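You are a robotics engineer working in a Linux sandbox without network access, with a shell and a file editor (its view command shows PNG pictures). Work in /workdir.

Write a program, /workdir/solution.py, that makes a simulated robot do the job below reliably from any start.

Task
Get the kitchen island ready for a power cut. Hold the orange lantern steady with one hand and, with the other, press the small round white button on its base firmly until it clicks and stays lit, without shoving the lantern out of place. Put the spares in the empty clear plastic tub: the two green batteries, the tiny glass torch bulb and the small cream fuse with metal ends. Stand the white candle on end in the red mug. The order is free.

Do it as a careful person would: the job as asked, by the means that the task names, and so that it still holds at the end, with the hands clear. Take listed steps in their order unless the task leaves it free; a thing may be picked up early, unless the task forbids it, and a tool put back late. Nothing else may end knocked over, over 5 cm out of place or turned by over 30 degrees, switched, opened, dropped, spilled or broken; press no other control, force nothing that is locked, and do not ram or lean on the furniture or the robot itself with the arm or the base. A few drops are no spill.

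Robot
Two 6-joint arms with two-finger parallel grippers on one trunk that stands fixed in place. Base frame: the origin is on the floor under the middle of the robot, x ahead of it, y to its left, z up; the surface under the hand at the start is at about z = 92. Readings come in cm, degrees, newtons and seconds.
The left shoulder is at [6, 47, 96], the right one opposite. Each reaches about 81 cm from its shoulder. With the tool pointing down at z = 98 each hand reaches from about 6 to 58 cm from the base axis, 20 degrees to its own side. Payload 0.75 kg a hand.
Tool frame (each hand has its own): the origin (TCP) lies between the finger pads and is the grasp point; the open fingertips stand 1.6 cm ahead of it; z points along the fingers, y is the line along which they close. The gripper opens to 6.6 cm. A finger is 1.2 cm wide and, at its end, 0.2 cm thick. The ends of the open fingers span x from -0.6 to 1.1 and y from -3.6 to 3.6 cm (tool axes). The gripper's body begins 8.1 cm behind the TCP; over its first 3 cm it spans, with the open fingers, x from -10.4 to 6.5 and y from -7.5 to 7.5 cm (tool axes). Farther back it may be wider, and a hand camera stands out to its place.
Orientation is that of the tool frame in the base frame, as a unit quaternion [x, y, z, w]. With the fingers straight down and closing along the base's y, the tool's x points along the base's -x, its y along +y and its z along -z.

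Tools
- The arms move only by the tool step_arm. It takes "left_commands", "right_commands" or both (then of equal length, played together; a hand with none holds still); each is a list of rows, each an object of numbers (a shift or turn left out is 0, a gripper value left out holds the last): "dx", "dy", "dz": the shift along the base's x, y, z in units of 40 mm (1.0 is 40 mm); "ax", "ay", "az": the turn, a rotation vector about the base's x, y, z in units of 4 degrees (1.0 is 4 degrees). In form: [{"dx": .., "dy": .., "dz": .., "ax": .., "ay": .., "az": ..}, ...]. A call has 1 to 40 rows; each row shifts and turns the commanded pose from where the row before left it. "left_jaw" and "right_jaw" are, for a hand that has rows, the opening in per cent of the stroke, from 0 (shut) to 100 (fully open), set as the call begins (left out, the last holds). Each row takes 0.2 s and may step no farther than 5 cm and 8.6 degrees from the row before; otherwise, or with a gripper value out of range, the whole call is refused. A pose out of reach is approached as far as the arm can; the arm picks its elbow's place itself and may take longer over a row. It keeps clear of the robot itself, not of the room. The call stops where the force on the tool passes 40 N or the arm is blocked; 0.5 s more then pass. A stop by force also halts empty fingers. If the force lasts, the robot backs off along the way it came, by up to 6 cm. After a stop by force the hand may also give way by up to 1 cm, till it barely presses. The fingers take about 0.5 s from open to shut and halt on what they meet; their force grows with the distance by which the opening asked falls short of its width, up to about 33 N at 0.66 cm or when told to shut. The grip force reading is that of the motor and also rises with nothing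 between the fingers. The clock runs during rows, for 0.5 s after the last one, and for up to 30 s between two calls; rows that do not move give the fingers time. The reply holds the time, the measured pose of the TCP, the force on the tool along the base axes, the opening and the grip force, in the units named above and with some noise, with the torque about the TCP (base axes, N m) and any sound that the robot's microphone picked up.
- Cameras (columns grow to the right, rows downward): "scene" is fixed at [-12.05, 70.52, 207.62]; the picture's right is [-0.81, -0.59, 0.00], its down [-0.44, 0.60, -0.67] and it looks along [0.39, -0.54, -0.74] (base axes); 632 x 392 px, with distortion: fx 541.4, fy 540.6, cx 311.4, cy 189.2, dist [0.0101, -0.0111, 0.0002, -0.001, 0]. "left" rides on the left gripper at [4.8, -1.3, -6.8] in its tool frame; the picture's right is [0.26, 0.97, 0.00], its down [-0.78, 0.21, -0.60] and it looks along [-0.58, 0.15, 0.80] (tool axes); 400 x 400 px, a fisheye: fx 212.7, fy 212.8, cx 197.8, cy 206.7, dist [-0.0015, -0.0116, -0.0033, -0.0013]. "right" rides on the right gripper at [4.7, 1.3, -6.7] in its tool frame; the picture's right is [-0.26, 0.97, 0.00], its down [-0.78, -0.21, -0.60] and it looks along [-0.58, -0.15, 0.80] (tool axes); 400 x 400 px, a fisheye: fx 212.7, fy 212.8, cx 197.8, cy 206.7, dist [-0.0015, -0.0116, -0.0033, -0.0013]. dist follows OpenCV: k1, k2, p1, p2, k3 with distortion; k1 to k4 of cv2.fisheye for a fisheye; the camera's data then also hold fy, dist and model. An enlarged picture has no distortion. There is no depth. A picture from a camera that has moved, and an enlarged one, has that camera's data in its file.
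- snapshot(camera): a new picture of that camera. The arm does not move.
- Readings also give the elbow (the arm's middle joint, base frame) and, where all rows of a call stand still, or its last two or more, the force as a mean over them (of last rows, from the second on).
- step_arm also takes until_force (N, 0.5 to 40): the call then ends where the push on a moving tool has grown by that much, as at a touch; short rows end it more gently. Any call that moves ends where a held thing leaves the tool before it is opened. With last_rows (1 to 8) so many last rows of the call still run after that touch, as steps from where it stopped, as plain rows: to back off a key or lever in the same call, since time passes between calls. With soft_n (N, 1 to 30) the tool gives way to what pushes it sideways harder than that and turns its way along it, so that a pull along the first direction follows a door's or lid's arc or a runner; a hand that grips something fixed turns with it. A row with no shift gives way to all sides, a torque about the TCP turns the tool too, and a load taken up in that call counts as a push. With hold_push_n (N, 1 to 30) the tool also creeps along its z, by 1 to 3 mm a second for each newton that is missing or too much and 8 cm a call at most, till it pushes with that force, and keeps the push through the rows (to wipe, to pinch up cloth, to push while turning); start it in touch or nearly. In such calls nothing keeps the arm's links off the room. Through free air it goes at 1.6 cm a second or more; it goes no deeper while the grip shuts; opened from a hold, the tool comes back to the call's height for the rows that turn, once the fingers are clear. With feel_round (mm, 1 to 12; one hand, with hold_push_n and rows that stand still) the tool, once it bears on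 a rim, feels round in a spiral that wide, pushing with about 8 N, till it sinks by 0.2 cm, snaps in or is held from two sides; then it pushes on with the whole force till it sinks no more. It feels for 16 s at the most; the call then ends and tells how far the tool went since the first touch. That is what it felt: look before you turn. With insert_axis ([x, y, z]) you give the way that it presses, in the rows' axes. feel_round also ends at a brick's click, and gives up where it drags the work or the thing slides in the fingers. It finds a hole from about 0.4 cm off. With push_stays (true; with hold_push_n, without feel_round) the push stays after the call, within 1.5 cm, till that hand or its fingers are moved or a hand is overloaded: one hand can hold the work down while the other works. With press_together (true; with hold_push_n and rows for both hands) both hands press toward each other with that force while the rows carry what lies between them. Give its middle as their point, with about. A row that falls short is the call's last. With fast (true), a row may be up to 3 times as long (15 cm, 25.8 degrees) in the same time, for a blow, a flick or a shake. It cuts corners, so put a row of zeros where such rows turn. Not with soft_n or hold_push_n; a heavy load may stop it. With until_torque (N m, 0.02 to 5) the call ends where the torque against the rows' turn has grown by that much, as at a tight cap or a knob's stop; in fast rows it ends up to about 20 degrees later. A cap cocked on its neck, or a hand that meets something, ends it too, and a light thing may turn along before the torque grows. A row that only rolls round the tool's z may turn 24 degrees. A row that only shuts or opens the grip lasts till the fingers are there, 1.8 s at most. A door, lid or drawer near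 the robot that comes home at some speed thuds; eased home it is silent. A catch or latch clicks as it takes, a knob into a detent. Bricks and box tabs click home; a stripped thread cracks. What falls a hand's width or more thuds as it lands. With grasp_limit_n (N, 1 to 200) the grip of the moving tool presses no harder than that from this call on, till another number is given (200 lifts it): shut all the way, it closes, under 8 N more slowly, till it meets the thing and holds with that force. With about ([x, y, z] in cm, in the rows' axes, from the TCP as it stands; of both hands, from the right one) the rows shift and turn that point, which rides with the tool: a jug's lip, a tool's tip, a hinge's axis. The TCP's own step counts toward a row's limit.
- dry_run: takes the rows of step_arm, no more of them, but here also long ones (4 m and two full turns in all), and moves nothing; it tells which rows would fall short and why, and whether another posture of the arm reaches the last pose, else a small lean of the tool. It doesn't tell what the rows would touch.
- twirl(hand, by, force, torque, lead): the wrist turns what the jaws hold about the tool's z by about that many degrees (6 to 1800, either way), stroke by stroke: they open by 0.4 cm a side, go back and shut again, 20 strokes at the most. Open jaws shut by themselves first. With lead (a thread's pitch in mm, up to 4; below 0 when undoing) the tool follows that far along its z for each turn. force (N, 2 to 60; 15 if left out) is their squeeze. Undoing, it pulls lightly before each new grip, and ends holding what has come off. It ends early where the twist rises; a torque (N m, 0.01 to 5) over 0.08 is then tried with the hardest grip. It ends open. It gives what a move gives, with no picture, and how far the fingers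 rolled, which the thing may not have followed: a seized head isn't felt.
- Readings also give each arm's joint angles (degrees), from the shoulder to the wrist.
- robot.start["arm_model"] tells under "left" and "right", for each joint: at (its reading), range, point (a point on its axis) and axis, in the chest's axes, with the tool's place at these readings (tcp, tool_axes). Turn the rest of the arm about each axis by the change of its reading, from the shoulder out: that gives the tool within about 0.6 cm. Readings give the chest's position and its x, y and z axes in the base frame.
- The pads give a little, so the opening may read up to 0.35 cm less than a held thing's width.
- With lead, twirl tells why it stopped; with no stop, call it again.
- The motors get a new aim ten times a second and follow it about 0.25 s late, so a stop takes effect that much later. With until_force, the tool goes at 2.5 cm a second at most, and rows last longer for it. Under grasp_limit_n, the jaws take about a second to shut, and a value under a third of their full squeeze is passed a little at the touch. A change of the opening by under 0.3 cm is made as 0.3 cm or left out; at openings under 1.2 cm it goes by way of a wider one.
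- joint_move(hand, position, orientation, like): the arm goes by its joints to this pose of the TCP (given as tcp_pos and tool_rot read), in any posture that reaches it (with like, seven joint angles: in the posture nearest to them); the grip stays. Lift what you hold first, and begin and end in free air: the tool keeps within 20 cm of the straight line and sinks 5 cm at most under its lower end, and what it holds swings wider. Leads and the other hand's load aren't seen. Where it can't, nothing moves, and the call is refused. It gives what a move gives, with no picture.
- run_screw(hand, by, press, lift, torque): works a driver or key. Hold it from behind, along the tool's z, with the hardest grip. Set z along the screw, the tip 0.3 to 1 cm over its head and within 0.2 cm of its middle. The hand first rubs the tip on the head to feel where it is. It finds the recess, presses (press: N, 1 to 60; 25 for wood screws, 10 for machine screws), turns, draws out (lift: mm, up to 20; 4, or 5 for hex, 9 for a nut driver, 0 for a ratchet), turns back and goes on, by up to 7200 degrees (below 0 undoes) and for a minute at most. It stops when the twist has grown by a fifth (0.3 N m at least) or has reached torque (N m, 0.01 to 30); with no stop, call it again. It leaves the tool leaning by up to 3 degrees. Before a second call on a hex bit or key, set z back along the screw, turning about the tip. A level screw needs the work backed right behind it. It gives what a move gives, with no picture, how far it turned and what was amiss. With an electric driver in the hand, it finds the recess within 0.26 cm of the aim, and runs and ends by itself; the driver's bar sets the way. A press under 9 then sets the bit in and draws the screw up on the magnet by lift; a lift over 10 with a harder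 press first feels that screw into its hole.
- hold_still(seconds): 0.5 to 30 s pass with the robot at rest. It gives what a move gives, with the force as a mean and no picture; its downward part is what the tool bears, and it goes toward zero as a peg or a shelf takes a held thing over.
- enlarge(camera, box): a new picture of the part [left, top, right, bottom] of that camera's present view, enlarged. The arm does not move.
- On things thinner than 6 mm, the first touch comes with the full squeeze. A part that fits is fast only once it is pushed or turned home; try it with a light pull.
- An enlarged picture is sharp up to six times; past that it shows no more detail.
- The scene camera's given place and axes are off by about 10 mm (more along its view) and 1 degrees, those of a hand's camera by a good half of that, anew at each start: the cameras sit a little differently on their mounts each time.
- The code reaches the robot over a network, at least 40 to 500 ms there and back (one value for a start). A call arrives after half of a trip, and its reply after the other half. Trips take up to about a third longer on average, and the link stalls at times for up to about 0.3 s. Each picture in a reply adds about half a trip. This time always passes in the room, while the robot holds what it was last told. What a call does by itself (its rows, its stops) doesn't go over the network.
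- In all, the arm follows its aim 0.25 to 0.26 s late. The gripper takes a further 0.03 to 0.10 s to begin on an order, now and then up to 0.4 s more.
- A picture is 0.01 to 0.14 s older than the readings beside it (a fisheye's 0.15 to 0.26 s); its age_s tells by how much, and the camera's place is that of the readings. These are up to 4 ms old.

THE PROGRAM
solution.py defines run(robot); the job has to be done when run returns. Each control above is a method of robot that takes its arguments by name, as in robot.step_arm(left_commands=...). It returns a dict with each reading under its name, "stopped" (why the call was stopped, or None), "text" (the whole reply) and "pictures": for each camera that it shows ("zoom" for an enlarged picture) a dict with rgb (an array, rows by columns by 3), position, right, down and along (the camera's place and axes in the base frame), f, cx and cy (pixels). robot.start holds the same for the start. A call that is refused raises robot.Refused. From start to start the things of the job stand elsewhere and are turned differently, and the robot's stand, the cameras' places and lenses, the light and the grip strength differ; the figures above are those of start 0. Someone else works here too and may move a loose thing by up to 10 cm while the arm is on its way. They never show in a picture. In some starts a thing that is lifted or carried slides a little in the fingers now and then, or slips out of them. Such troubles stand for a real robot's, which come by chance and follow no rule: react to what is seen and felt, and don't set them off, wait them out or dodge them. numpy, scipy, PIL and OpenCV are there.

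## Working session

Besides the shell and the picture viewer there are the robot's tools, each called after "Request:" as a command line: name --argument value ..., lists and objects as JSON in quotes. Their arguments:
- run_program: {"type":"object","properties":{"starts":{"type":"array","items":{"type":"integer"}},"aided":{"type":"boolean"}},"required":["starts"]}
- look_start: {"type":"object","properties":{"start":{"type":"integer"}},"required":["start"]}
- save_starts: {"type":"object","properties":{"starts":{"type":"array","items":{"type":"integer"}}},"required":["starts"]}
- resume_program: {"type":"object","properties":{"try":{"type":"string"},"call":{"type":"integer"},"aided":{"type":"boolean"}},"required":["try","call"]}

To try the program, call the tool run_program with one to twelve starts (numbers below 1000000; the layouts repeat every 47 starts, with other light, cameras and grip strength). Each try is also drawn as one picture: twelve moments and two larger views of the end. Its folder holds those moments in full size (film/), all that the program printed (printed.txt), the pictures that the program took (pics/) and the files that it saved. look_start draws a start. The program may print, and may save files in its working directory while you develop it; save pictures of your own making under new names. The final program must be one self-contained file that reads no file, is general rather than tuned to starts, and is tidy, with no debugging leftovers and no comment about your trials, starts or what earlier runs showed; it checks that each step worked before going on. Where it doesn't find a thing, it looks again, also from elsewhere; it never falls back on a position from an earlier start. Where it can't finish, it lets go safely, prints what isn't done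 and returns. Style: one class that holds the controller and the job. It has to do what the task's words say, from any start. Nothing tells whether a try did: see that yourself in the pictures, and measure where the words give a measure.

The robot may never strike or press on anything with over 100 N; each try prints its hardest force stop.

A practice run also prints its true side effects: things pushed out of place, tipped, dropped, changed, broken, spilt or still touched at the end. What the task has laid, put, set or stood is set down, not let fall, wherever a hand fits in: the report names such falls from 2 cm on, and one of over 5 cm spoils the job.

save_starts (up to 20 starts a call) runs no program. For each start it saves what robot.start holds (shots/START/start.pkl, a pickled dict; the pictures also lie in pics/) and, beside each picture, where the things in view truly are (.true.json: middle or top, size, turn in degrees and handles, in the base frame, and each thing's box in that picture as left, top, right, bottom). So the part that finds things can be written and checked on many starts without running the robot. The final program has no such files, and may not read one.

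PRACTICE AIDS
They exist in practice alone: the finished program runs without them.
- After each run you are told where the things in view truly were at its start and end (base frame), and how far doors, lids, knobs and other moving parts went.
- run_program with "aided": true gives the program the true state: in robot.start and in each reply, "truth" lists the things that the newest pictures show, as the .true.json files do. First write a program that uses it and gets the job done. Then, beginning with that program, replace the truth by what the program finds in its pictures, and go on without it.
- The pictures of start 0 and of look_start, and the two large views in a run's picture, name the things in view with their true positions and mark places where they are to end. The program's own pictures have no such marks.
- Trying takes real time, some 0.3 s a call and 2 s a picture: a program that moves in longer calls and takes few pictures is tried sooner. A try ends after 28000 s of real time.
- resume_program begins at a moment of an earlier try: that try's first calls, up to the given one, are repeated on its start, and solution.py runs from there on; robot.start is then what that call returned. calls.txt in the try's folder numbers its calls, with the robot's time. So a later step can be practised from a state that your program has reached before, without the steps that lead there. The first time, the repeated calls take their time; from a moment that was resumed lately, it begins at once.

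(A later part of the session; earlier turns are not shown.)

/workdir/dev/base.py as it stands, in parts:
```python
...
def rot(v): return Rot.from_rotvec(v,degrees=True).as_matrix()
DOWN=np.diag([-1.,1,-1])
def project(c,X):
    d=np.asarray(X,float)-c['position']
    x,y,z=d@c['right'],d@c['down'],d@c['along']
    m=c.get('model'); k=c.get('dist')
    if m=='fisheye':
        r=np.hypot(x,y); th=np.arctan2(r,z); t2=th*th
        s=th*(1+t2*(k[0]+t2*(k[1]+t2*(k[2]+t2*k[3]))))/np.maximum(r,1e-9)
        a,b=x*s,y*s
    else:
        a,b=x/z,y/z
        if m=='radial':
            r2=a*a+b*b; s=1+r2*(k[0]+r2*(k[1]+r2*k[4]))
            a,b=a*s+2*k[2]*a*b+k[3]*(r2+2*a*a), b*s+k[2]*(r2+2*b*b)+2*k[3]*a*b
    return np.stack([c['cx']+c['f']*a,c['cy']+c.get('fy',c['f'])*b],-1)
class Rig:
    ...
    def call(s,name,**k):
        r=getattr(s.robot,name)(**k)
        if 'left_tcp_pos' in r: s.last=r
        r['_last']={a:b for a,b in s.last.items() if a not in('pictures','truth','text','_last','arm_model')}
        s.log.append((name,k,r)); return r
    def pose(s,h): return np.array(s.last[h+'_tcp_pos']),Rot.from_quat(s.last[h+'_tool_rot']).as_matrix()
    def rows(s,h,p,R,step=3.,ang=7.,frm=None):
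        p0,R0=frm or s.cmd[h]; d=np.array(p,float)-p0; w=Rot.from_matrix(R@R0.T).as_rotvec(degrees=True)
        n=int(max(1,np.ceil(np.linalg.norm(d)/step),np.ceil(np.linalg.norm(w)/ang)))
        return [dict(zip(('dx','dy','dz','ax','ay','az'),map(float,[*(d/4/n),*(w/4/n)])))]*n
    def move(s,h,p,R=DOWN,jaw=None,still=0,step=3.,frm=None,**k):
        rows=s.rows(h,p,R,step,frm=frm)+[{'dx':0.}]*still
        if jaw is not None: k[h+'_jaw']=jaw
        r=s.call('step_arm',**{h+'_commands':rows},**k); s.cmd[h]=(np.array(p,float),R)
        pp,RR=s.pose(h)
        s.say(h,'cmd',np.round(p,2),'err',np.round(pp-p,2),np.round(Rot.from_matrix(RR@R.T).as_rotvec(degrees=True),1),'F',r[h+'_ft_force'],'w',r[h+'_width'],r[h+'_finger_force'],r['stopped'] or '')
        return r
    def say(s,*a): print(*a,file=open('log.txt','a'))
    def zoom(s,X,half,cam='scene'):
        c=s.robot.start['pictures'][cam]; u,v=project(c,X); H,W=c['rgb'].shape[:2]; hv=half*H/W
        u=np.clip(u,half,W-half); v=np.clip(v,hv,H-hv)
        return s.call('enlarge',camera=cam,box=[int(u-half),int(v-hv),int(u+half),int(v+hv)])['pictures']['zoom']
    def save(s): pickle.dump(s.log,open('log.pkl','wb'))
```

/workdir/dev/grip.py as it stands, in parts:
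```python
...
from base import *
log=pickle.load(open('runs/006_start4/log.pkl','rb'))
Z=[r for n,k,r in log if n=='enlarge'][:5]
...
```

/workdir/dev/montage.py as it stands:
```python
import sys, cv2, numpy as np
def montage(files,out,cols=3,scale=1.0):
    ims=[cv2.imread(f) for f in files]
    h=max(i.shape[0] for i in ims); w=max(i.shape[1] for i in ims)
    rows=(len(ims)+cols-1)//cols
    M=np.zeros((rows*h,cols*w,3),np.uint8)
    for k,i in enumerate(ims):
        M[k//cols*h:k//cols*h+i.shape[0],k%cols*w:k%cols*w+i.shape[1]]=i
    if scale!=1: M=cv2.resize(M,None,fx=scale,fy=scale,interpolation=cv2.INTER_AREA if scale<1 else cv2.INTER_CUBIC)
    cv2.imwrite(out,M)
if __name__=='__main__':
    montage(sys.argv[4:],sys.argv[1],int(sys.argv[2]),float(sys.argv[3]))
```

View /workdir/dev/m.png

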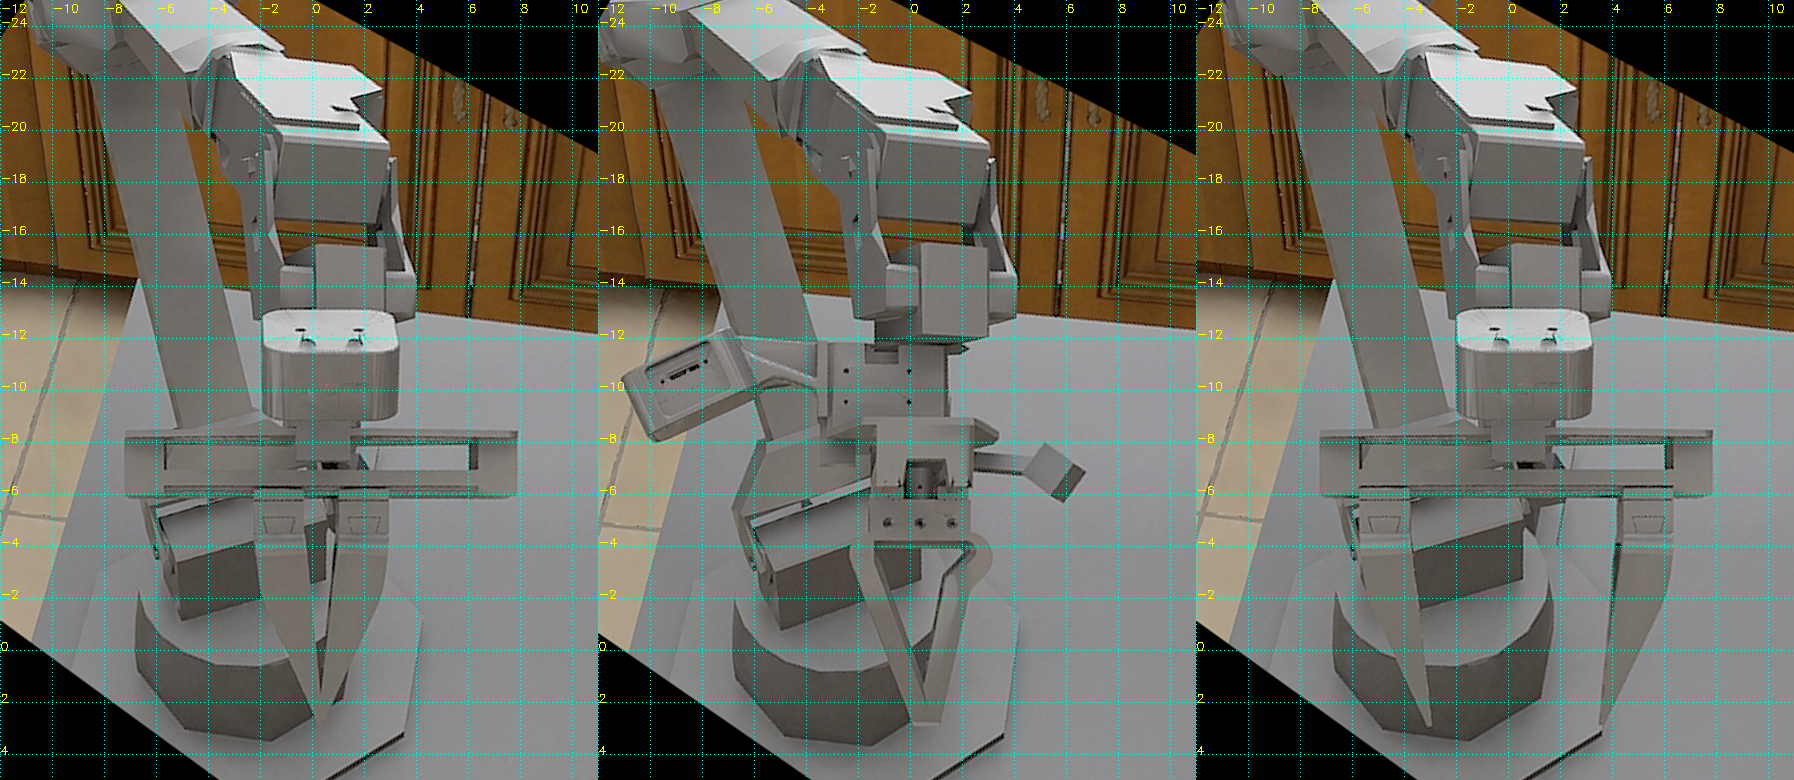

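```bash
cd /workdir; cat > dev/reg0.py <<'E'
import sys,time; sys.path.insert(0,'/workdir/dev')
from base import *
from scipy.optimize import least_squares
RES=0.12; X0,Y0=22,-80; NX,NY=520,1250
gx,gy=np.meshgrid(X0+RES*np.arange(NX),Y0+RES*np.arange(NY),indexing='ij')
G=np.stack([gx,gy,np.full_like(gx,92)],-1)
def ortho(c,P):
    uv=project(c,P).astype(np.float32); H,W=c['rgb'].shape[:2]
    ok=(uv[...,0]>1)&(uv[...,0]<W-2)&(uv[...,1]>1)&(uv[...,1]<H-2)&((P-c['position'])@c['along']>0.2*np.linalg.norm(P-c['position'],axis=-1))
    return cv2.remap(c['rgb'].astype(np.float32),uv[...,0],uv[...,1],cv2.INTER_LINEAR),ok
def grain(im,ok):
    L=np.log(im.mean(-1)+8); 
    b=lambda a,s:cv2.GaussianBlur(a,(0,0),s)
    lg=np.log(im+8); ch=lg-L[...,None]
    bright=L>np.percentile(L[ok],75)-0.3
    ref=np.median(ch[ok&bright],axis=0)
    m=ok&(np.linalg.norm(b(ch,1.5)-ref,axis=-1)<0.13)&(b(L,1.5)>np.percentile(L[ok],75)-0.8)
    m=cv2.erode(m.astype(np.uint8),np.ones((5,5),np.uint8)).astype(np.float32)
    d=b(L*m,1.2)/(b(m,1.2)+1e-3)-b(L*m,5)/(b(m,5)+1e-3)
    s=np.sqrt(b(d*d*m,12)/(b(m,12)+1e-3)+1e-4)
    return np.clip(d/s,-2,2)*m,m
def build(zs):
    S=np.zeros((NX,NY),np.float32); Wt=S.copy(); rgb=np.zeros((NX,NY,3),np.float32)
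    for c in zs:
        im,ok=ortho(c,G); t,m=grain(im,ok); S+=t; Wt+=m; rgb[ok]=im[ok]
    return S/np.maximum(Wt,1),Wt>0,rgb
def posed(c,x):
    R=rot(x[3:]); return dict(c,position=c['position']+x[:3],right=R@c['right'],down=R@c['down'],along=R@c['along'])
def register(c,M,Mok,dbg=None):
    x=np.zeros(6)
    for search,half in ((40,20),(10,14),(4,14)):
        cc=posed(c,x); im,ok=ortho(cc,G)
        d=G-cc['position']; ok&=np.hypot(d[...,0],d[...,1])<-d[...,2]*1.8
        t,m=grain(im,ok)
        A=[];B=[];Q=[]
        for i in range(half+search,NX-half-search,half):
            for j in range(half+search,NY-half-search,half):
                if m[i-half:i+half,j-half:j+half].mean()<0.7: continue
                r=cv2.matchTemplate(M[i-half-search:i+half+search,j-half-search:j+half+search],t[i-half:i+half,j-half:j+half],cv2.TM_CCORR)/np.sum(t[i-half:i+half,j-half:j+half]**2)
                a,b=np.unravel_index(r.argmax(),r.shape)
                if r[a,b]<0.3 or min(a,b)==0 or max(a,b)==2*search: continue
                sub=lambda l,m_,h:(l-h)/(2*(l-2*m_+h))
                da=a-search+sub(*r[a-1:a+2,b]); db=b-search+sub(*r[a,b-1:b+2])
                A.append(G[i,j]); B.append(G[i,j]+[da*RES,db*RES,0]); Q.append(r[a,b])
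        A,B=np.array(A),np.array(B)
        if len(A)<6: return None
        Hm,inl=cv2.findHomography(A[:,:2],B[:,:2],cv2.RANSAC,0.4 if search>20 else 0.2); inl=inl.ravel()>0
        uv=project(cc,A[inl])
        f=lambda y:(project(posed(c,y),B[inl])-uv).ravel()
        o=least_squares(f,x,loss='soft_l1',f_scale=0.5); x=o.x
    cov=np.linalg.inv(o.jac.T@o.jac)*np.mean(o.fun**2)
    if dbg is not None: dbg.append(t)
    return x,inl.sum(),len(A),np.sqrt(np.mean(o.fun**2)),np.sqrt(np.diag(cov)),np.median(Q)
if __name__=='__main__':
    log=pickle.load(open('runs/006_start4/log.pkl','rb'))
    Z=[r['pictures']['zoom'] for n,k,r in log if n=='enlarge'][5:]
    M,Mok,rgb=build(Z); dbg=[]
    for n,k,r in log:
        for h in ('left','right'):
            if h in r.get('pictures',{}):
                t0=time.time(); c=r['pictures'][h]; o=register(c,M,Mok,dbg); st=r.get('_last',r)
                if o is None: print(h,np.round(c['position']),'fail'); continue
                x=o[0]; tcp=np.array(st[h+'_tcp_pos']); tt=c['position']+x[:3]+rot(x[3:])@(tcp-c['position'])
                print(h,np.round(tcp),'cam',np.round(x,2),'tcp',np.round(tt-tcp,2),o[1:3],round(o[3],2),np.round(o[4][[2,4]],2),round(o[5],2),np.round(st[h+'_joint angles']).astype(int),round(time.time()-t0,1))
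    cv2.imwrite('dev/m.png',np.vstack([rgb[...,::-1],np.repeat((M*60+128)[...,None],3,-1)]).astype(np.uint8))
E
python3 dev/reg0.py
```

```text
left [ 30.  47. 119.] cam [ 0.73 -0.04  0.44 -1.5  -0.05  1.31] tcp [ 0.71 -0.12  0.41] (np.int64(483), 517) 0.3 [0.02 0.03] 0.95 [  0 -16   0  81   0 116   0] 0.8
right [ 30. -19. 120.] cam [ 0.76  0.09  0.23 -1.11  1.78  2.55] tcp [0.61 0.16 0.11] (np.int64(437), 467) 0.19 [0.01 0.02] 0.84 [ 50  10   0  49   0 121  49] 0.9
right [ 32. -38. 122.] cam [ 0.62  0.24 -0.9  -1.98  1.62  0.81] tcp [ 0.61  0.36 -1.14] (np.int64(157), 170) 0.19 [0.02 0.04] 0.77 [ 32 -43   0 110 -21  61  24] 0.7
right [ 32. -38. 122.] cam [ 0.64  0.21 -0.86 -1.97  1.62  0.83] tcp [ 0.63  0.33 -1.1 ] (np.int64(158), 172) 0.19 [0.02 0.04] 0.76 [ 32 -43   0 111 -20  61  23] 0.7
right [ 32. -38. 122.] cam [ 1.08  1.11 -0.59 -1.99  1.72  1.12] tcp [ 1.02  1.05 -0.61] (np.int64(217), 234) 0.24 [0.02 0.05] 0.79 [ 35 -43   0 111 -25  62 117] 0.7
right [ 32. -38. 122.] cam [ 1.48  0.53 -0.27 -1.31  1.39  1.55] tcp [ 1.32  0.42 -0.32] (np.int64(384), 437) 0.22 [0.01 0.03] 0.82 [ 33 -43   0 110 -22  63 175] 0.9
right [ 32. -38. 122.] cam [ 1.28  0.89 -0.33 -1.55  1.83  1.4 ] tcp [ 1.18  0.85 -0.38] (np.int64(228), 245) 0.26 [0.02 0.05] 0.81 [ 33 -43   0 110 -23  62 131] 0.8
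right [ 35. -56. 111.] cam [0.88 0.83 0.09 0.46 1.59 2.29] tcp [ 0.63  1.07 -0.03] (np.int64(226), 237) 0.25 [0.01 0.03] 0.79 [-17 -11   0  93   1  98 -46] 0.7
right [ 40. -55. 106.] cam [0.71 0.84 0.18 0.4  1.48 2.24] tcp [0.48 1.07 0.07] (np.int64(233), 239) 0.32 [0.01 0.03] 0.81 [-14  -2   0  93   1  89 -44] 0.6
right [ 40. -55.  98.] cam [0.73 0.88 0.28 0.28 1.61 2.1 ] tcp [0.49 1.09 0.15] (np.int64(149), 152) 0.53 [0.01 0.06] 0.8 [-14   0   0 106   1  74 -44] 0.5
right [ 40. -56. 104.] cam [ 1.22  0.6  -0.01  0.71  1.22  2.26] tcp [0.88 0.71 0.03] (np.int64(183), 185) 0.42 [0.02 0.08] 0.78 [ -14    0    0   93    0   89 -103] 0.6
right [ 40. -56. 104.] cam [0.68 1.36 0.19 0.78 1.86 2.26] tcp [0.59 1.59 0.04] (np.int64(148), 155) 0.43 [0.02 0.11] 0.74 [-14   0   0  93   0  88  16] 0.6
right [ 50. -58. 105.] cam [ 0.51  0.87 -0.45 -0.18  1.45  1.89] tcp [ 0.39  1.12 -0.65] (np.int64(74), 78) 0.32 [0.03 0.13] 0.84 [-20  -2   0 101  15  49 -56] 0.5
right [ 50. -59. 105.] cam [ 0.6   0.66  0.01  0.76 -0.01  2.65] tcp [0.39 0.94 0.07] (np.int64(173), 175) 0.3 [0.02 0.04] 0.82 [-26  28   0  58  28 107 -50] 0.6
right [ 50. -58. 104.] cam [ 0.41  1.13  0.18 -0.15  2.19  1.09] tcp [0.19 1.19 0.02] (np.int64(80), 80) 0.42 [0.03 0.29] 0.74 [ -2  18   0  75 -29  88 -31] 0.6
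right [ 40. -56. 105.] cam [0.75 0.85 0.15 0.46 1.58 2.25] tcp [0.51 1.09 0.04] (np.int64(230), 236) 0.34 [0.01 0.03] 0.82 [-14   0   0  93   0  88 -44] 0.6
left [ 35.  45. 112.] cam [ 0.66 -0.05  0.36 -1.75 -0.01  1.87] tcp [ 0.62 -0.1   0.32] (np.int64(428), 454) 0.38 [0.01 0.03] 0.95 [  4 -13   0  92   0 101   4] 0.7
left [ 40.  25. 112.] cam [ 0.71  0.31  0.39 -1.81  1.01  1.52] tcp [0.55 0.22 0.27] (np.int64(558), 597) 0.33 [0.01 0.02] 0.94 [ 33  11   0  65   0 105  33] 0.8
left [ 38.   7. 108.] cam [ 0.92  0.42  0.45 -1.31  1.39  1.12] tcp [0.73 0.35 0.3 ] (np.int64(305), 324) 0.34 [0.01 0.03] 0.91 [ 51  45   0  15   0 120  51] 0.7
left [36.  7. 96.] cam [ 0.88  0.21  0.51 -1.35  1.52  2.32] tcp [0.63 0.23 0.35] (np.int64(85), 94) 0.73 [0.03 0.15] 0.85 [53 32  0 62  0 89 53] 0.4
left [ 38.  10. 104.] cam [ 0.26  0.4   0.3  -1.65  1.08  1.71] tcp [0.23 0.29 0.33] (np.int64(280), 289) 0.32 [0.01 0.04] 0.92 [ 49  31   0  48   0 103 -11] 0.6
left [ 38.  10. 105.] cam [ 1.12  0.77  0.44 -1.68  1.73  1.72] tcp [0.76 0.6  0.27] (np.int64(281), 292) 0.32 [0.01 0.04] 0.94 [ 50  31   0  47  -1 105 109] 0.6
left [ 50.  11. 106.] cam [ 0.05  0.4   0.53 -2.25  1.28  2.25] tcp [0.13 0.54 0.53] (np.int64(167), 191) 0.43 [0.02 0.05] 0.8 [39 21  0 67  0 59 -1] 0.6
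left [ 38.   7. 108.] cam [ 0.86  0.46  0.49 -1.4   1.34  1.15] tcp [0.68 0.39 0.34] (np.int64(297), 322) 0.34 [0.01 0.03] 0.91 [ 52  44   0  18  -1 119  51] 0.7
```

View /workdir/dev/m.png

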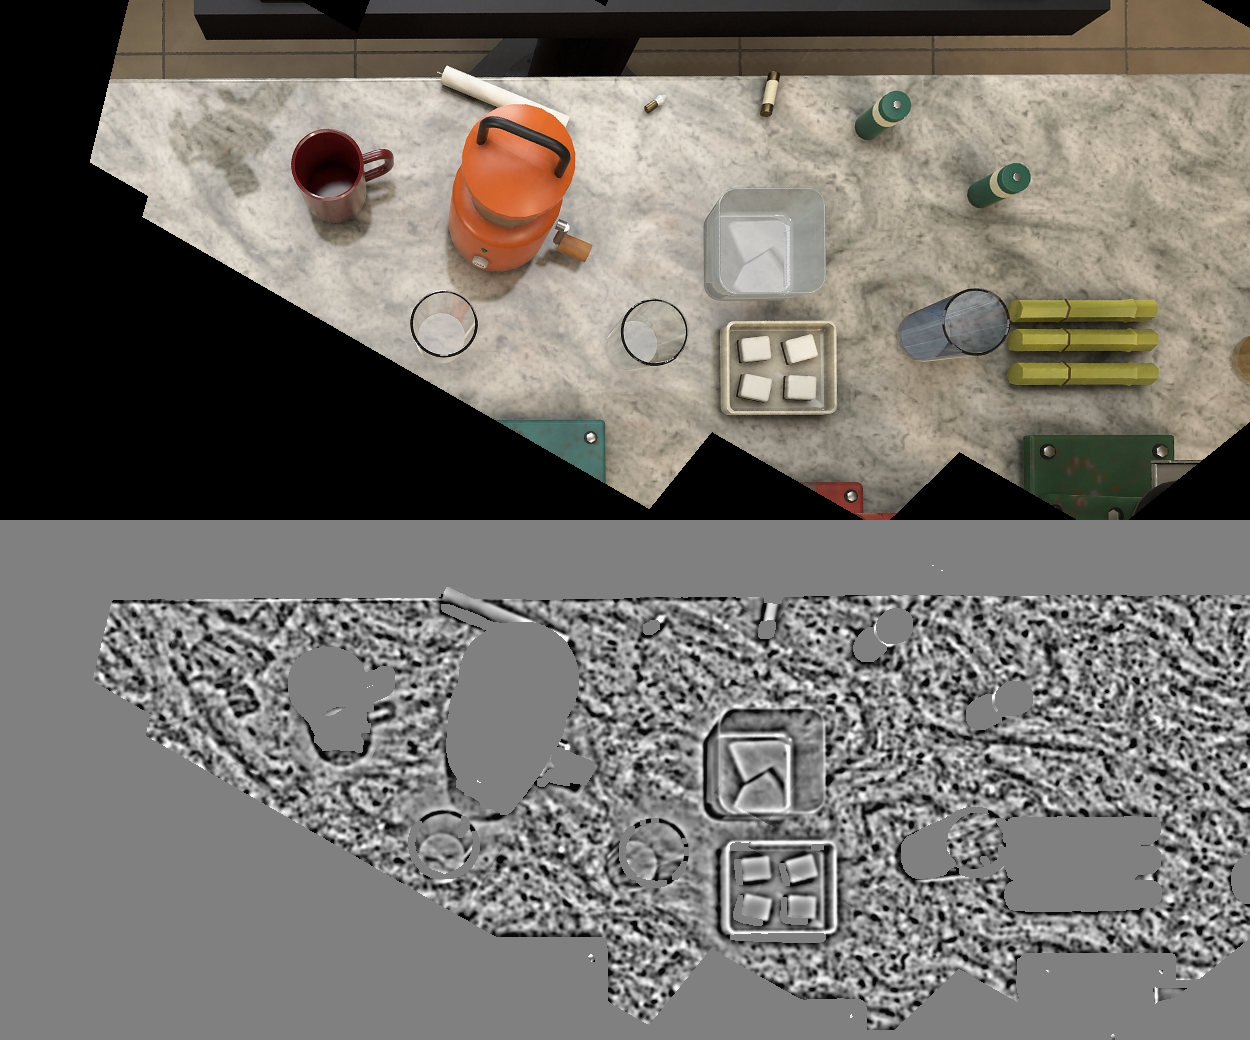

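```bash
cd /workdir; cat >> dev/base.py <<'E'
SH={'left':np.array([6,47,96.]),'right':np.array([6,-47,96.])}
SG={'left':np.array([-1,1,1,-1,1,-1.]),'right':np.ones(6)}
L1,L2,L3,DEL=30.594,30.0,19.97,11.31
def Rz(a): 
    a=np.radians(a); c,s=np.cos(a),np.sin(a); o=np.zeros_like(c); return np.stack([c,-s,o,s,c,o,o,o,o+1],-1).reshape(*c.shape,3,3)
def Ry(a): 
    a=np.radians(a); c,s=np.cos(a),np.sin(a); o=np.zeros_like(c); return np.stack([c,o,s,o,o+1,o,-s,o,c],-1).reshape(*c.shape,3,3)
def fk(q,h):
    q=np.asarray(q,float); A=Rz(q[...,0]); e=SH[h]+L1*(A@Ry(q[...,1]+DEL))[...,2]; F=A@Ry(q[...,1]+q[...,2]); w=e+L2*F[...,2]
    R=F@Rz(q[...,3])@Ry(q[...,4])@Rz(q[...,5]); return w+L3*R[...,2],R
def ik(p,R,h,sign=1):
    w=np.asarray(p)-L3*R[...,2]-SH[h]; az=np.degrees(np.arctan2(w[...,1],w[...,0])); d=np.linalg.norm(w,axis=-1)
    b=np.arccos(np.clip((d*d-L1*L1-L2*L2)/(2*L1*L2),-1,1)); up=np.arccos(w[...,2]/d)-np.arctan2(L2*np.sin(b),L1+L2*np.cos(b))
    q2=np.degrees(up)-DEL; q3=np.degrees(b)+DEL; M=np.swapaxes(Rz(az)@Ry(q2+q3),-1,-2)@R
    return np.stack([az,q2,q3,np.degrees(np.arctan2(sign*M[...,1,2],sign*M[...,0,2])),sign*np.degrees(np.arccos(np.clip(M[...,2,2],-1,1))),np.degrees(np.arctan2(sign*M[...,2,1],-sign*M[...,2,0]))],-1)
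def qread(r,h): return np.delete(r[h+'_joint angles'],2)*SG[h]
def pread(r,h): return np.array(r[h+'_tcp_pos']),Rot.from_quat(r[h+'_tool_rot']).as_matrix()
E
cat > solution.py <<'E'
import sys; sys.path.insert(0,'/workdir/dev')
from base import *
np.set_printoptions(suppress=True,linewidth=200)
def run(robot):
    g=Rig(robot); rng=np.random.default_rng(0)
    def jm(h,q,**k):
        p,R=fk(q,h); t=g.last['time']
        try: r=g.call('joint_move',hand=h,position=p.tolist(),orientation=Rot.from_matrix(R).as_quat().tolist(),like=np.insert(q*SG[h],2,0).tolist())
        except robot.Refused as e: g.say('refused',np.round(q),e); return False
        g.cmd[h]=(p,R); r['_q']=(h,q); g.say('jm',h,np.round(q),'lag',np.round(q-qread(r,h),1),'dt',round(r['time']-t,1),r['stopped'] or ''); return True
    def st(h,q,still=0):
        p,R=fk(q,h); q0=qread(g.last,h); r=g.call('step_arm',**{h+'_commands':g.rows(h,p,R)+[{'dx':0.}]*still}); g.cmd[h]=(p,R); r['_q']=(h,q)
        g.say('st',h,np.round(q,1),'lag',np.round(q-qread(r,h),1),'moved',np.round(qread(r,h)-q0,1),'F',r[h+'_ft_force'],r[h+'_ft_torque'])
    try:
        g.move('right',[20,-65,122]); g.move('left',[20,62,122])
        for x in (40,62):
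            for y in (-45,-15,15,45): g.zoom([x,y,92],105)
        lan=[t for t in robot.start['truth'] if t['name']=='wind-up lantern'][0]['centre']
        g.zoom(lan,100)
        for h,sg in (('left',1),('right',-1)):
            q=ik([42,sg*52,112],DOWN,h); jm(h,q)
            for jaw in (100,50,0,100):
                g.move(h,*g.cmd[h],jaw=jaw,still=4); g.call('snapshot',camera=h)
                if jaw!=50: g.call('enlarge',camera=h,box=[105,90,305,290])
            for d in (1,1,1,-.5,-.5,-.5,-.5,-.5,-.5,-.5,-.5,.5,.5,.5,.5,.5,.5,.5):
                q=q+d; st(h,q)
            st(h,q,20)
            n=0
            while n<12:
                p=np.array([rng.uniform(40,58),sg*rng.uniform(42,55),rng.uniform(112,120)])
                R=rot([0,0,rng.uniform(-70,70)])@rot([0,-rng.uniform(0,75),0])@DOWN@rot([0,0,rng.uniform(-100,100)])
                q=ik(p,R,h); 
                if abs(q[3])>120: q=ik(p,R,h,-1)
                if not(25<q[2]<150 and 12<abs(q[4])<115 and abs(q[5])<165 and q[1]<65): continue
                if jm(h,q): g.call('snapshot',camera=h); n+=1
            jm(h,ik([20,sg*62,122],DOWN,h))
    finally: g.save()
E
```

```text
(no output)
```

Request:
run_program --starts '[25,1]' --aided true

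```text
start 25: the program ran to its end; ended at 119 s after 123 calls; force stops 0; side effects: none; picture: runs/007_start25/film.png
truly, at the start (base frame, cm): wind-up lantern middle [46.8, -8.3, 105.4], turned -148.0 degrees; lantern switch middle [43.4, -2.9, 96.5], slid to -0.0 (shut 0.0, open 0.4); torch battery middle [38.5, 13.6, 95.0], turned -134.0 degrees; food tub middle [52.3, 14.1, 95.5], turned -97.0 degrees; torch battery middle [45.1, 34.2, 95.0], turned 65.0 degrees; torch bulb middle [50.6, 3.0, 92.6], turned -1.0 degrees; cartridge fuse middle [32.8, 26.3, 92.7], turned 177.0 degrees; household candle middle [33.4, -16.8, 93.0], turned -169.0 degrees; red mug middle [43.8, -41.4, 96.5], turned -23.0 degrees; sugar cane stick middle [59.2, 48.0, 93.4], turned -176.0 degrees; sugar cane stick middle [62.8, 48.0, 93.4], turned -4.0 degrees; lantern crank middle [39.3, -13.1, 95.5], turned to 0.0 degrees (shut 0.0, open 360.0); juice glass middle [62.0, 30.0, 96.8], turned 90.0 degrees; juice glass middle [62.0, -28.0, 96.8], turned 90.0 degrees; sugar cane stick middle [66.8, 48.0, 93.4], turned -4.0 degrees; fried plantain piece middle [67.6, -48.4, 93.9], turned 90.0 degrees
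truly, at the end (base frame, cm): wind-up lantern middle [46.8, -8.3, 105.4], turned -148.0 degrees; lantern switch middle [43.4, -2.9, 96.5], slid to -0.0 (shut 0.0, open 0.4); torch battery middle [38.5, 13.6, 95.0], turned -134.0 degrees; food tub middle [52.3, 14.1, 95.5], turned -97.0 degrees; torch battery middle [45.1, 34.2, 95.0], turned 65.0 degrees; torch bulb middle [50.6, 3.0, 92.6], turned -1.0 degrees; cartridge fuse middle [32.8, 26.3, 92.7], turned 177.0 degrees; household candle middle [33.4, -16.8, 93.0], turned -169.0 degrees; red mug middle [43.8, -41.4, 96.5], turned -23.0 degrees
truly, parts that move: lantern switch slides from 0 (shut) to 4 (open) mm: -0 at the start, -0 to -0 on the way, -0 at the end; lantern crank turns from 0 (shut) to 360 (open) degrees: 0 at the start, 0 to 0 on the way, 0 at the end; island bowl cupboard left drawer slides from 0 (shut) to 300 (open) mm: 0 at the start, 0 to 0 on the way, 0 at the end; cane mill crank turns from 0 (shut) to 360 (open) degrees: -0 at the start, -0 to -0 on the way, -0 at the end; back roller of the cane mill turns from 0 (shut) to 360 (open) degrees: -0 at the start, -0 to -0 on the way, -0 at the end; island gadget cupboard right drawer slides from 0 (shut) to 300 (open) mm: 0 at the start, 0 to 0 on the way, 0 at the end; kitchen scale tare button slides from 0 (shut) to 2 (open) mm: -0 at the start, -0 to -0 on the way, -0 at the end

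start 1: the program ran to its end; ended at 124 s after 123 calls; force stops 0; side effects: none; picture: runs/007_start1/film.png
truly, at the start (base frame, cm): wind-up lantern middle [55.0, -3.0, 105.4], turned -120.0 degrees; lantern switch middle [49.5, 0.2, 96.5], slid to -0.0 (shut 0.0, open 0.4); torch battery middle [46.6, 47.3, 95.0], turned -43.0 degrees; food tub middle [54.3, 19.5, 95.5], turned 102.0 degrees; torch battery middle [54.9, 49.6, 95.0], turned 149.0 degrees; cartridge fuse middle [42.0, 35.3, 92.7], turned 51.0 degrees; household candle middle [42.4, -0.4, 93.0], turned -170.0 degrees; red mug middle [54.1, -24.4, 96.5], turned -20.0 degrees; juice glass middle [67.0, 45.0, 96.8], turned 90.0 degrees; island gadget cupboard right drawer middle [51.8, -46.6, 76.8], slid to 0.0 (shut 0.0, open 30.0)
truly, at the end (base frame, cm): wind-up lantern middle [55.0, -3.0, 105.4], turned -120.0 degrees; torch battery middle [46.6, 47.3, 95.0], turned -43.0 degrees; food tub middle [54.3, 19.5, 95.5], turned 102.0 degrees; torch battery middle [54.9, 49.6, 95.0], turned 149.0 degrees; cartridge fuse middle [42.0, 35.3, 92.7], turned 51.0 degrees; household candle middle [42.4, -0.4, 93.0], turned -170.0 degrees; red mug middle [54.1, -24.4, 96.5], turned -20.0 degrees
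truly, parts that move: lantern switch slides from 0 (shut) to 4 (open) mm: -0 at the start, -0 to -0 on the way, -0 at the end; island gadget cupboard right drawer slides from 0 (shut) to 300 (open) mm: 0 at the start, 0 to 0 on the way, 0 at the end; island bowl cupboard right drawer slides from 0 (shut) to 300 (open) mm: 0 at the start, 0 to 0 on the way, 0 at the end; island bowl cupboard left drawer slides from 0 (shut) to 300 (open) mm: 0 at the start, 0 to 0 on the way, 0 at the end; cane mill crank turns from 0 (shut) to 360 (open) degrees: -0 at the start, -0 to -0 on the way, -0 at the end; kitchen scale tare button slides from 0 (shut) to 2 (open) mm: -0 at the start, -0 to -0 on the way, -0 at the end; lantern crank turns from 0 (shut) to 360 (open) degrees: 0 at the start, 0 to 0 on the way, 0 at the end
```

```bash
cd /workdir; grep -v cmd runs/007_start25/log.txt | sed -n '1,34p' | sed -E 's/^st (left|right) \[[^]]*\]/st/' | cut -c1-150; grep 'jm right' runs/007_start1/log.txt; grep refused runs/007*/log.txt; python3 dev/montage.py dev/m.png 4 1.15 $(ls runs/007_start25/pics/*zoom.png | tail -6 | sed -n '1p;2p;4p;5p') $(ls runs/007_start1/pics/*zoom.png | tail -6 | sed -n '1p;2p;4p;5p')
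```

```text
jm left [  8.   2.  76.   0. 102.   8.] lag [-0.2 -0.3 -0.6 -0.1 -0.4 -0.5] dt 2.6 
st lag [ 0.1 -0.3  0.5  0.1  0.1  0. ] moved [0.8 0.9 0.1 1.  0.6 0.9] F [2.3, -0.7, 5.7] [-0.02, -0.37, 0.04]
st lag [ 0.  -0.3  0.5  0.3  0.1  0.3] moved [1.1 1.  1.  0.8 1.  0.7] F [3.1, 0.0, 5.4] [0.01, -0.44, -0.02]
st lag [ 0.2 -0.3  0.4  0.2  0.2  0.3] moved [0.8 1.  1.1 1.1 0.9 1. ] F [1.8, -0.4, 4.7] [0.01, -0.4, 0.0]
st lag [-0.1 -0.9 -0.1 -0.2 -0.4 -0.1] moved [-0.2  0.1  0.  -0.1  0.1 -0.1] F [-3.4, 0.6, -0.8] [0.01, 0.41, -0.03]
st lag [-0.1 -1.4 -0.4 -0.2 -0.4 -0.1] moved [-0.5  0.  -0.2 -0.5 -0.5 -0.5] F [-4.9, 0.4, -5.4] [0.04, 0.41, -0.01]
st lag [-0.3 -1.8 -0.5  0.  -0.4 -0.2] moved [-0.3 -0.1 -0.4 -0.7 -0.5 -0.4] F [-2.5, -0.5, -7.1] [0.04, 0.21, -0.03]
st lag [-0.2 -2.1 -0.3  0.  -0.3 -0.1] moved [-0.6 -0.2 -0.7 -0.5 -0.6 -0.6] F [5.3, 2.4, -1.9] [-0.06, 0.35, 0.0]
st lag [-0.1 -2.  -0.7 -0.1 -0.3 -0.1] moved [-0.6 -0.6 -0.1 -0.4 -0.5 -0.5] F [-0.4, 0.8, -7.3] [0.05, 0.36, -0.05]
st lag [-0.1 -2.  -0.7 -0.2 -0.3 -0.1] moved [-0.5 -0.5 -0.5 -0.4 -0.5 -0.5] F [2.4, 1.0, -4.8] [0.03, 0.4, -0.01]
st lag [-0.2 -2.2 -0.4 -0.2 -0.6 -0.1] moved [-0.4 -0.3 -0.8 -0.5 -0.2 -0.5] F [0.2, 0.0, -6.7] [0.06, 0.32, -0.05]
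st lag [-0.3 -1.9 -0.7  0.  -0.2 -0.4] moved [-0.4 -0.8 -0.2 -0.7 -0.9 -0.2] F [-0.7, 0.6, -6.3] [0.06, 0.4, 0.0]
st lag [ 0.1 -1.4 -0.1  0.2  0.1 -0.1] moved [ 0.1  0.  -0.1  0.3  0.2  0.2] F [5.9, -0.6, 0.5] [-0.05, -0.28, 0.01]
st lag [ 0.  -0.9  0.3  0.2 -0.  -0.1] moved [0.6 0.  0.1 0.5 0.6 0.5] F [7.0, 0.9, 5.6] [-0.04, -0.39, 0.01]
st lag [ 0.2 -0.4  0.4  0.   0.2  0. ] moved [0.3 0.  0.4 0.7 0.3 0.4] F [3.8, -0.1, 5.7] [-0.02, -0.4, 0.04]
st lag [ 0.2 -0.2  0.2  0.   0.1 -0.1] moved [0.5 0.3 0.7 0.5 0.6 0.6] F [-1.2, -1.3, 2.3] [0.07, -0.38, 0.06]
st lag [ 0.2 -0.2  0.1  0.   0.2  0.1] moved [0.5 0.5 0.6 0.5 0.4 0.3] F [-1.6, -1.6, 1.8] [0.03, -0.39, 0.03]
st lag [ 0.  -0.2  0.2  0.2  0.2  0. ] moved [0.7 0.5 0.4 0.3 0.5 0.6] F [-0.3, -0.9, 1.7] [-0.01, -0.42, -0.06]
st lag [ 0.1 -0.2  0.2  0.3  0.3  0. ] moved [0.4 0.5 0.5 0.4 0.4 0.5] F [3.1, 0.8, 4.5] [0.02, -0.38, 0.02]
st lag [ 0.1 -0.3  0.   0.3  0.2  0. ] moved [0.  0.1 0.2 0.  0.1 0. ] F [0.2, -0.5, 2.6] [-0.02, -0.27, 0.0]
jm left [ 13.   3.  85. -60.  62.  82.] lag [ 0.  -1.6  0.2 -0.6 -0.4 -0.1] dt 2.0 
jm left [ 23.  -6.  99. -50.  77. 112.] lag [ 0.2 -1.8  0.4 -0.   0.3  0.4] dt 1.3 
jm left [-20.  14.  59.  52.  99. -45.] lag [-0.2 -0.1 -0.9  0.8  0.2 -0.2] dt 2.9 
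jm left [-10.   0.  85.  27.  66. -84.] lag [ 0.1 -2.1  0.3 -0.1 -0.4 -0.6] dt 1.5 
jm left [ 20.  -6.  81. -28.  72.   6.] lag [ 0.1 -1.8 -0.8 -0.4  0.1  0.4] dt 2.1 
jm left [ -7.  15.  53.  15. 103. -33.] lag [-0.2 -0.2 -0.8  0.6  0.3 -0.5] dt 1.7 
jm left [ 39. -17. 107. -65.  76.  -5.] lag [ 0.2 -1.5  0.2 -0.6 -0.3  0.4] dt 2.5 
jm left [ -11.    3.   69.   14.   97. -139.] lag [-0.2 -0.3 -0.6  0.4  0.1 -0.3] dt 2.6 
jm left [-7. -3. 84.  7. 78. 16.] lag [ 0.1 -1.9  0.3 -0.2 -0.5  0.4] dt 2.9 
jm left [ 20. -12.  96. -26.  57. 136.] lag [ 0.1 -1.7  0.2 -0.5 -0.5  0.6] dt 2.4 
jm left [ 2.  7. 67. -1. 66. 59.] lag [-0.2 -0.2 -0.9  0.2  0.1 -0.3] dt 1.9 
jm left [  3.  15.  47.   8. 113.  -9.] lag [ 0.2 -0.3 -0.6  0.1  0.1 -0.5] dt 1.8 
jm left [ 47. -21.  79.   0. 122.  47.] lag [ 0.5 -1.3  0.4 -0.5  0.2  0.6] dt 1.7 
jm right [ -8.   2.  76.   0. 102.  -8.] lag [ 0.2 -0.2  0.2 -0.1 -0.3  0.2] dt 1.7 
jm right [ -8.   2.  76.   0. 102.  -8.] lag [ 0.1 -0.  -0.1 -0.1 -0.2  0.2] dt 1.6 
jm right [-30.  18.  81.  75.  79.  -5.] lag [-0.2 -0.4  0.2  0.9 -0.4 -0.3] dt 2.2 
jm right [ -29.   -4.   77.   35.   95. -121.] lag [ 0.1 -1.8 -0.6 -0.1  0.3 -0.1] dt 2.4 
jm right [-12.   6.  74.  10.  69.  68.] lag [ 0.2 -0.4 -0.5 -0.2 -0.7  0.3] dt 3.4 
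jm right [ 20. -11.  97. -54.  89. -12.] lag [ 0.3 -1.6  0.2 -0.8  0.2  0. ] dt 2.2 
jm right [ 20.  11.  71. -62.  85.  -8.] lag [-0.2 -0.3 -0.7 -0.5 -0.5  0.4] dt 1.5 
jm right [ -3.   1.  64.   4.  96. -62.] lag [-0.2 -2.  -0.8  0.3  0.2 -0.1] dt 2.2 
jm right [ 13.   6.  80. -32.  63.  60.] lag [ 0.1 -0.4  0.4 -0.3 -0.7  0.4] dt 2.6 
jm right [  3.  -8. 103. -29.  27.  59.] lag [-0.3 -2.   0.1  0.5 -0.6 -0.6] dt 1.6 
jm right [  -7.   -4.   96.   36.   31. -112.] lag [-0.1 -0.1 -0.7  0.6 -0.  -0.4] dt 3.2 
jm right [-23.   2.  81.  29.  85.  -1.] lag [-0.1 -0.  -0.9 -0.2  0.6  0.4] dt 2.3 
jm right [ -5. -15.  96.   9.  81.  14.] lag [ 0.4 -1.8  0.2 -0.5 -0.4  0.5] dt 1.4 
jm right [-7.  6. 60. -7. 94. 91.] lag [-0.  -0.1 -0.7 -0.4  0.2  0.7] dt 1.9 
jm right [-47. -21.  79.   0. 122. -47.] lag [-0.2 -1.1  0.1  0.1  0.3 -0.4] dt 2.7 
```

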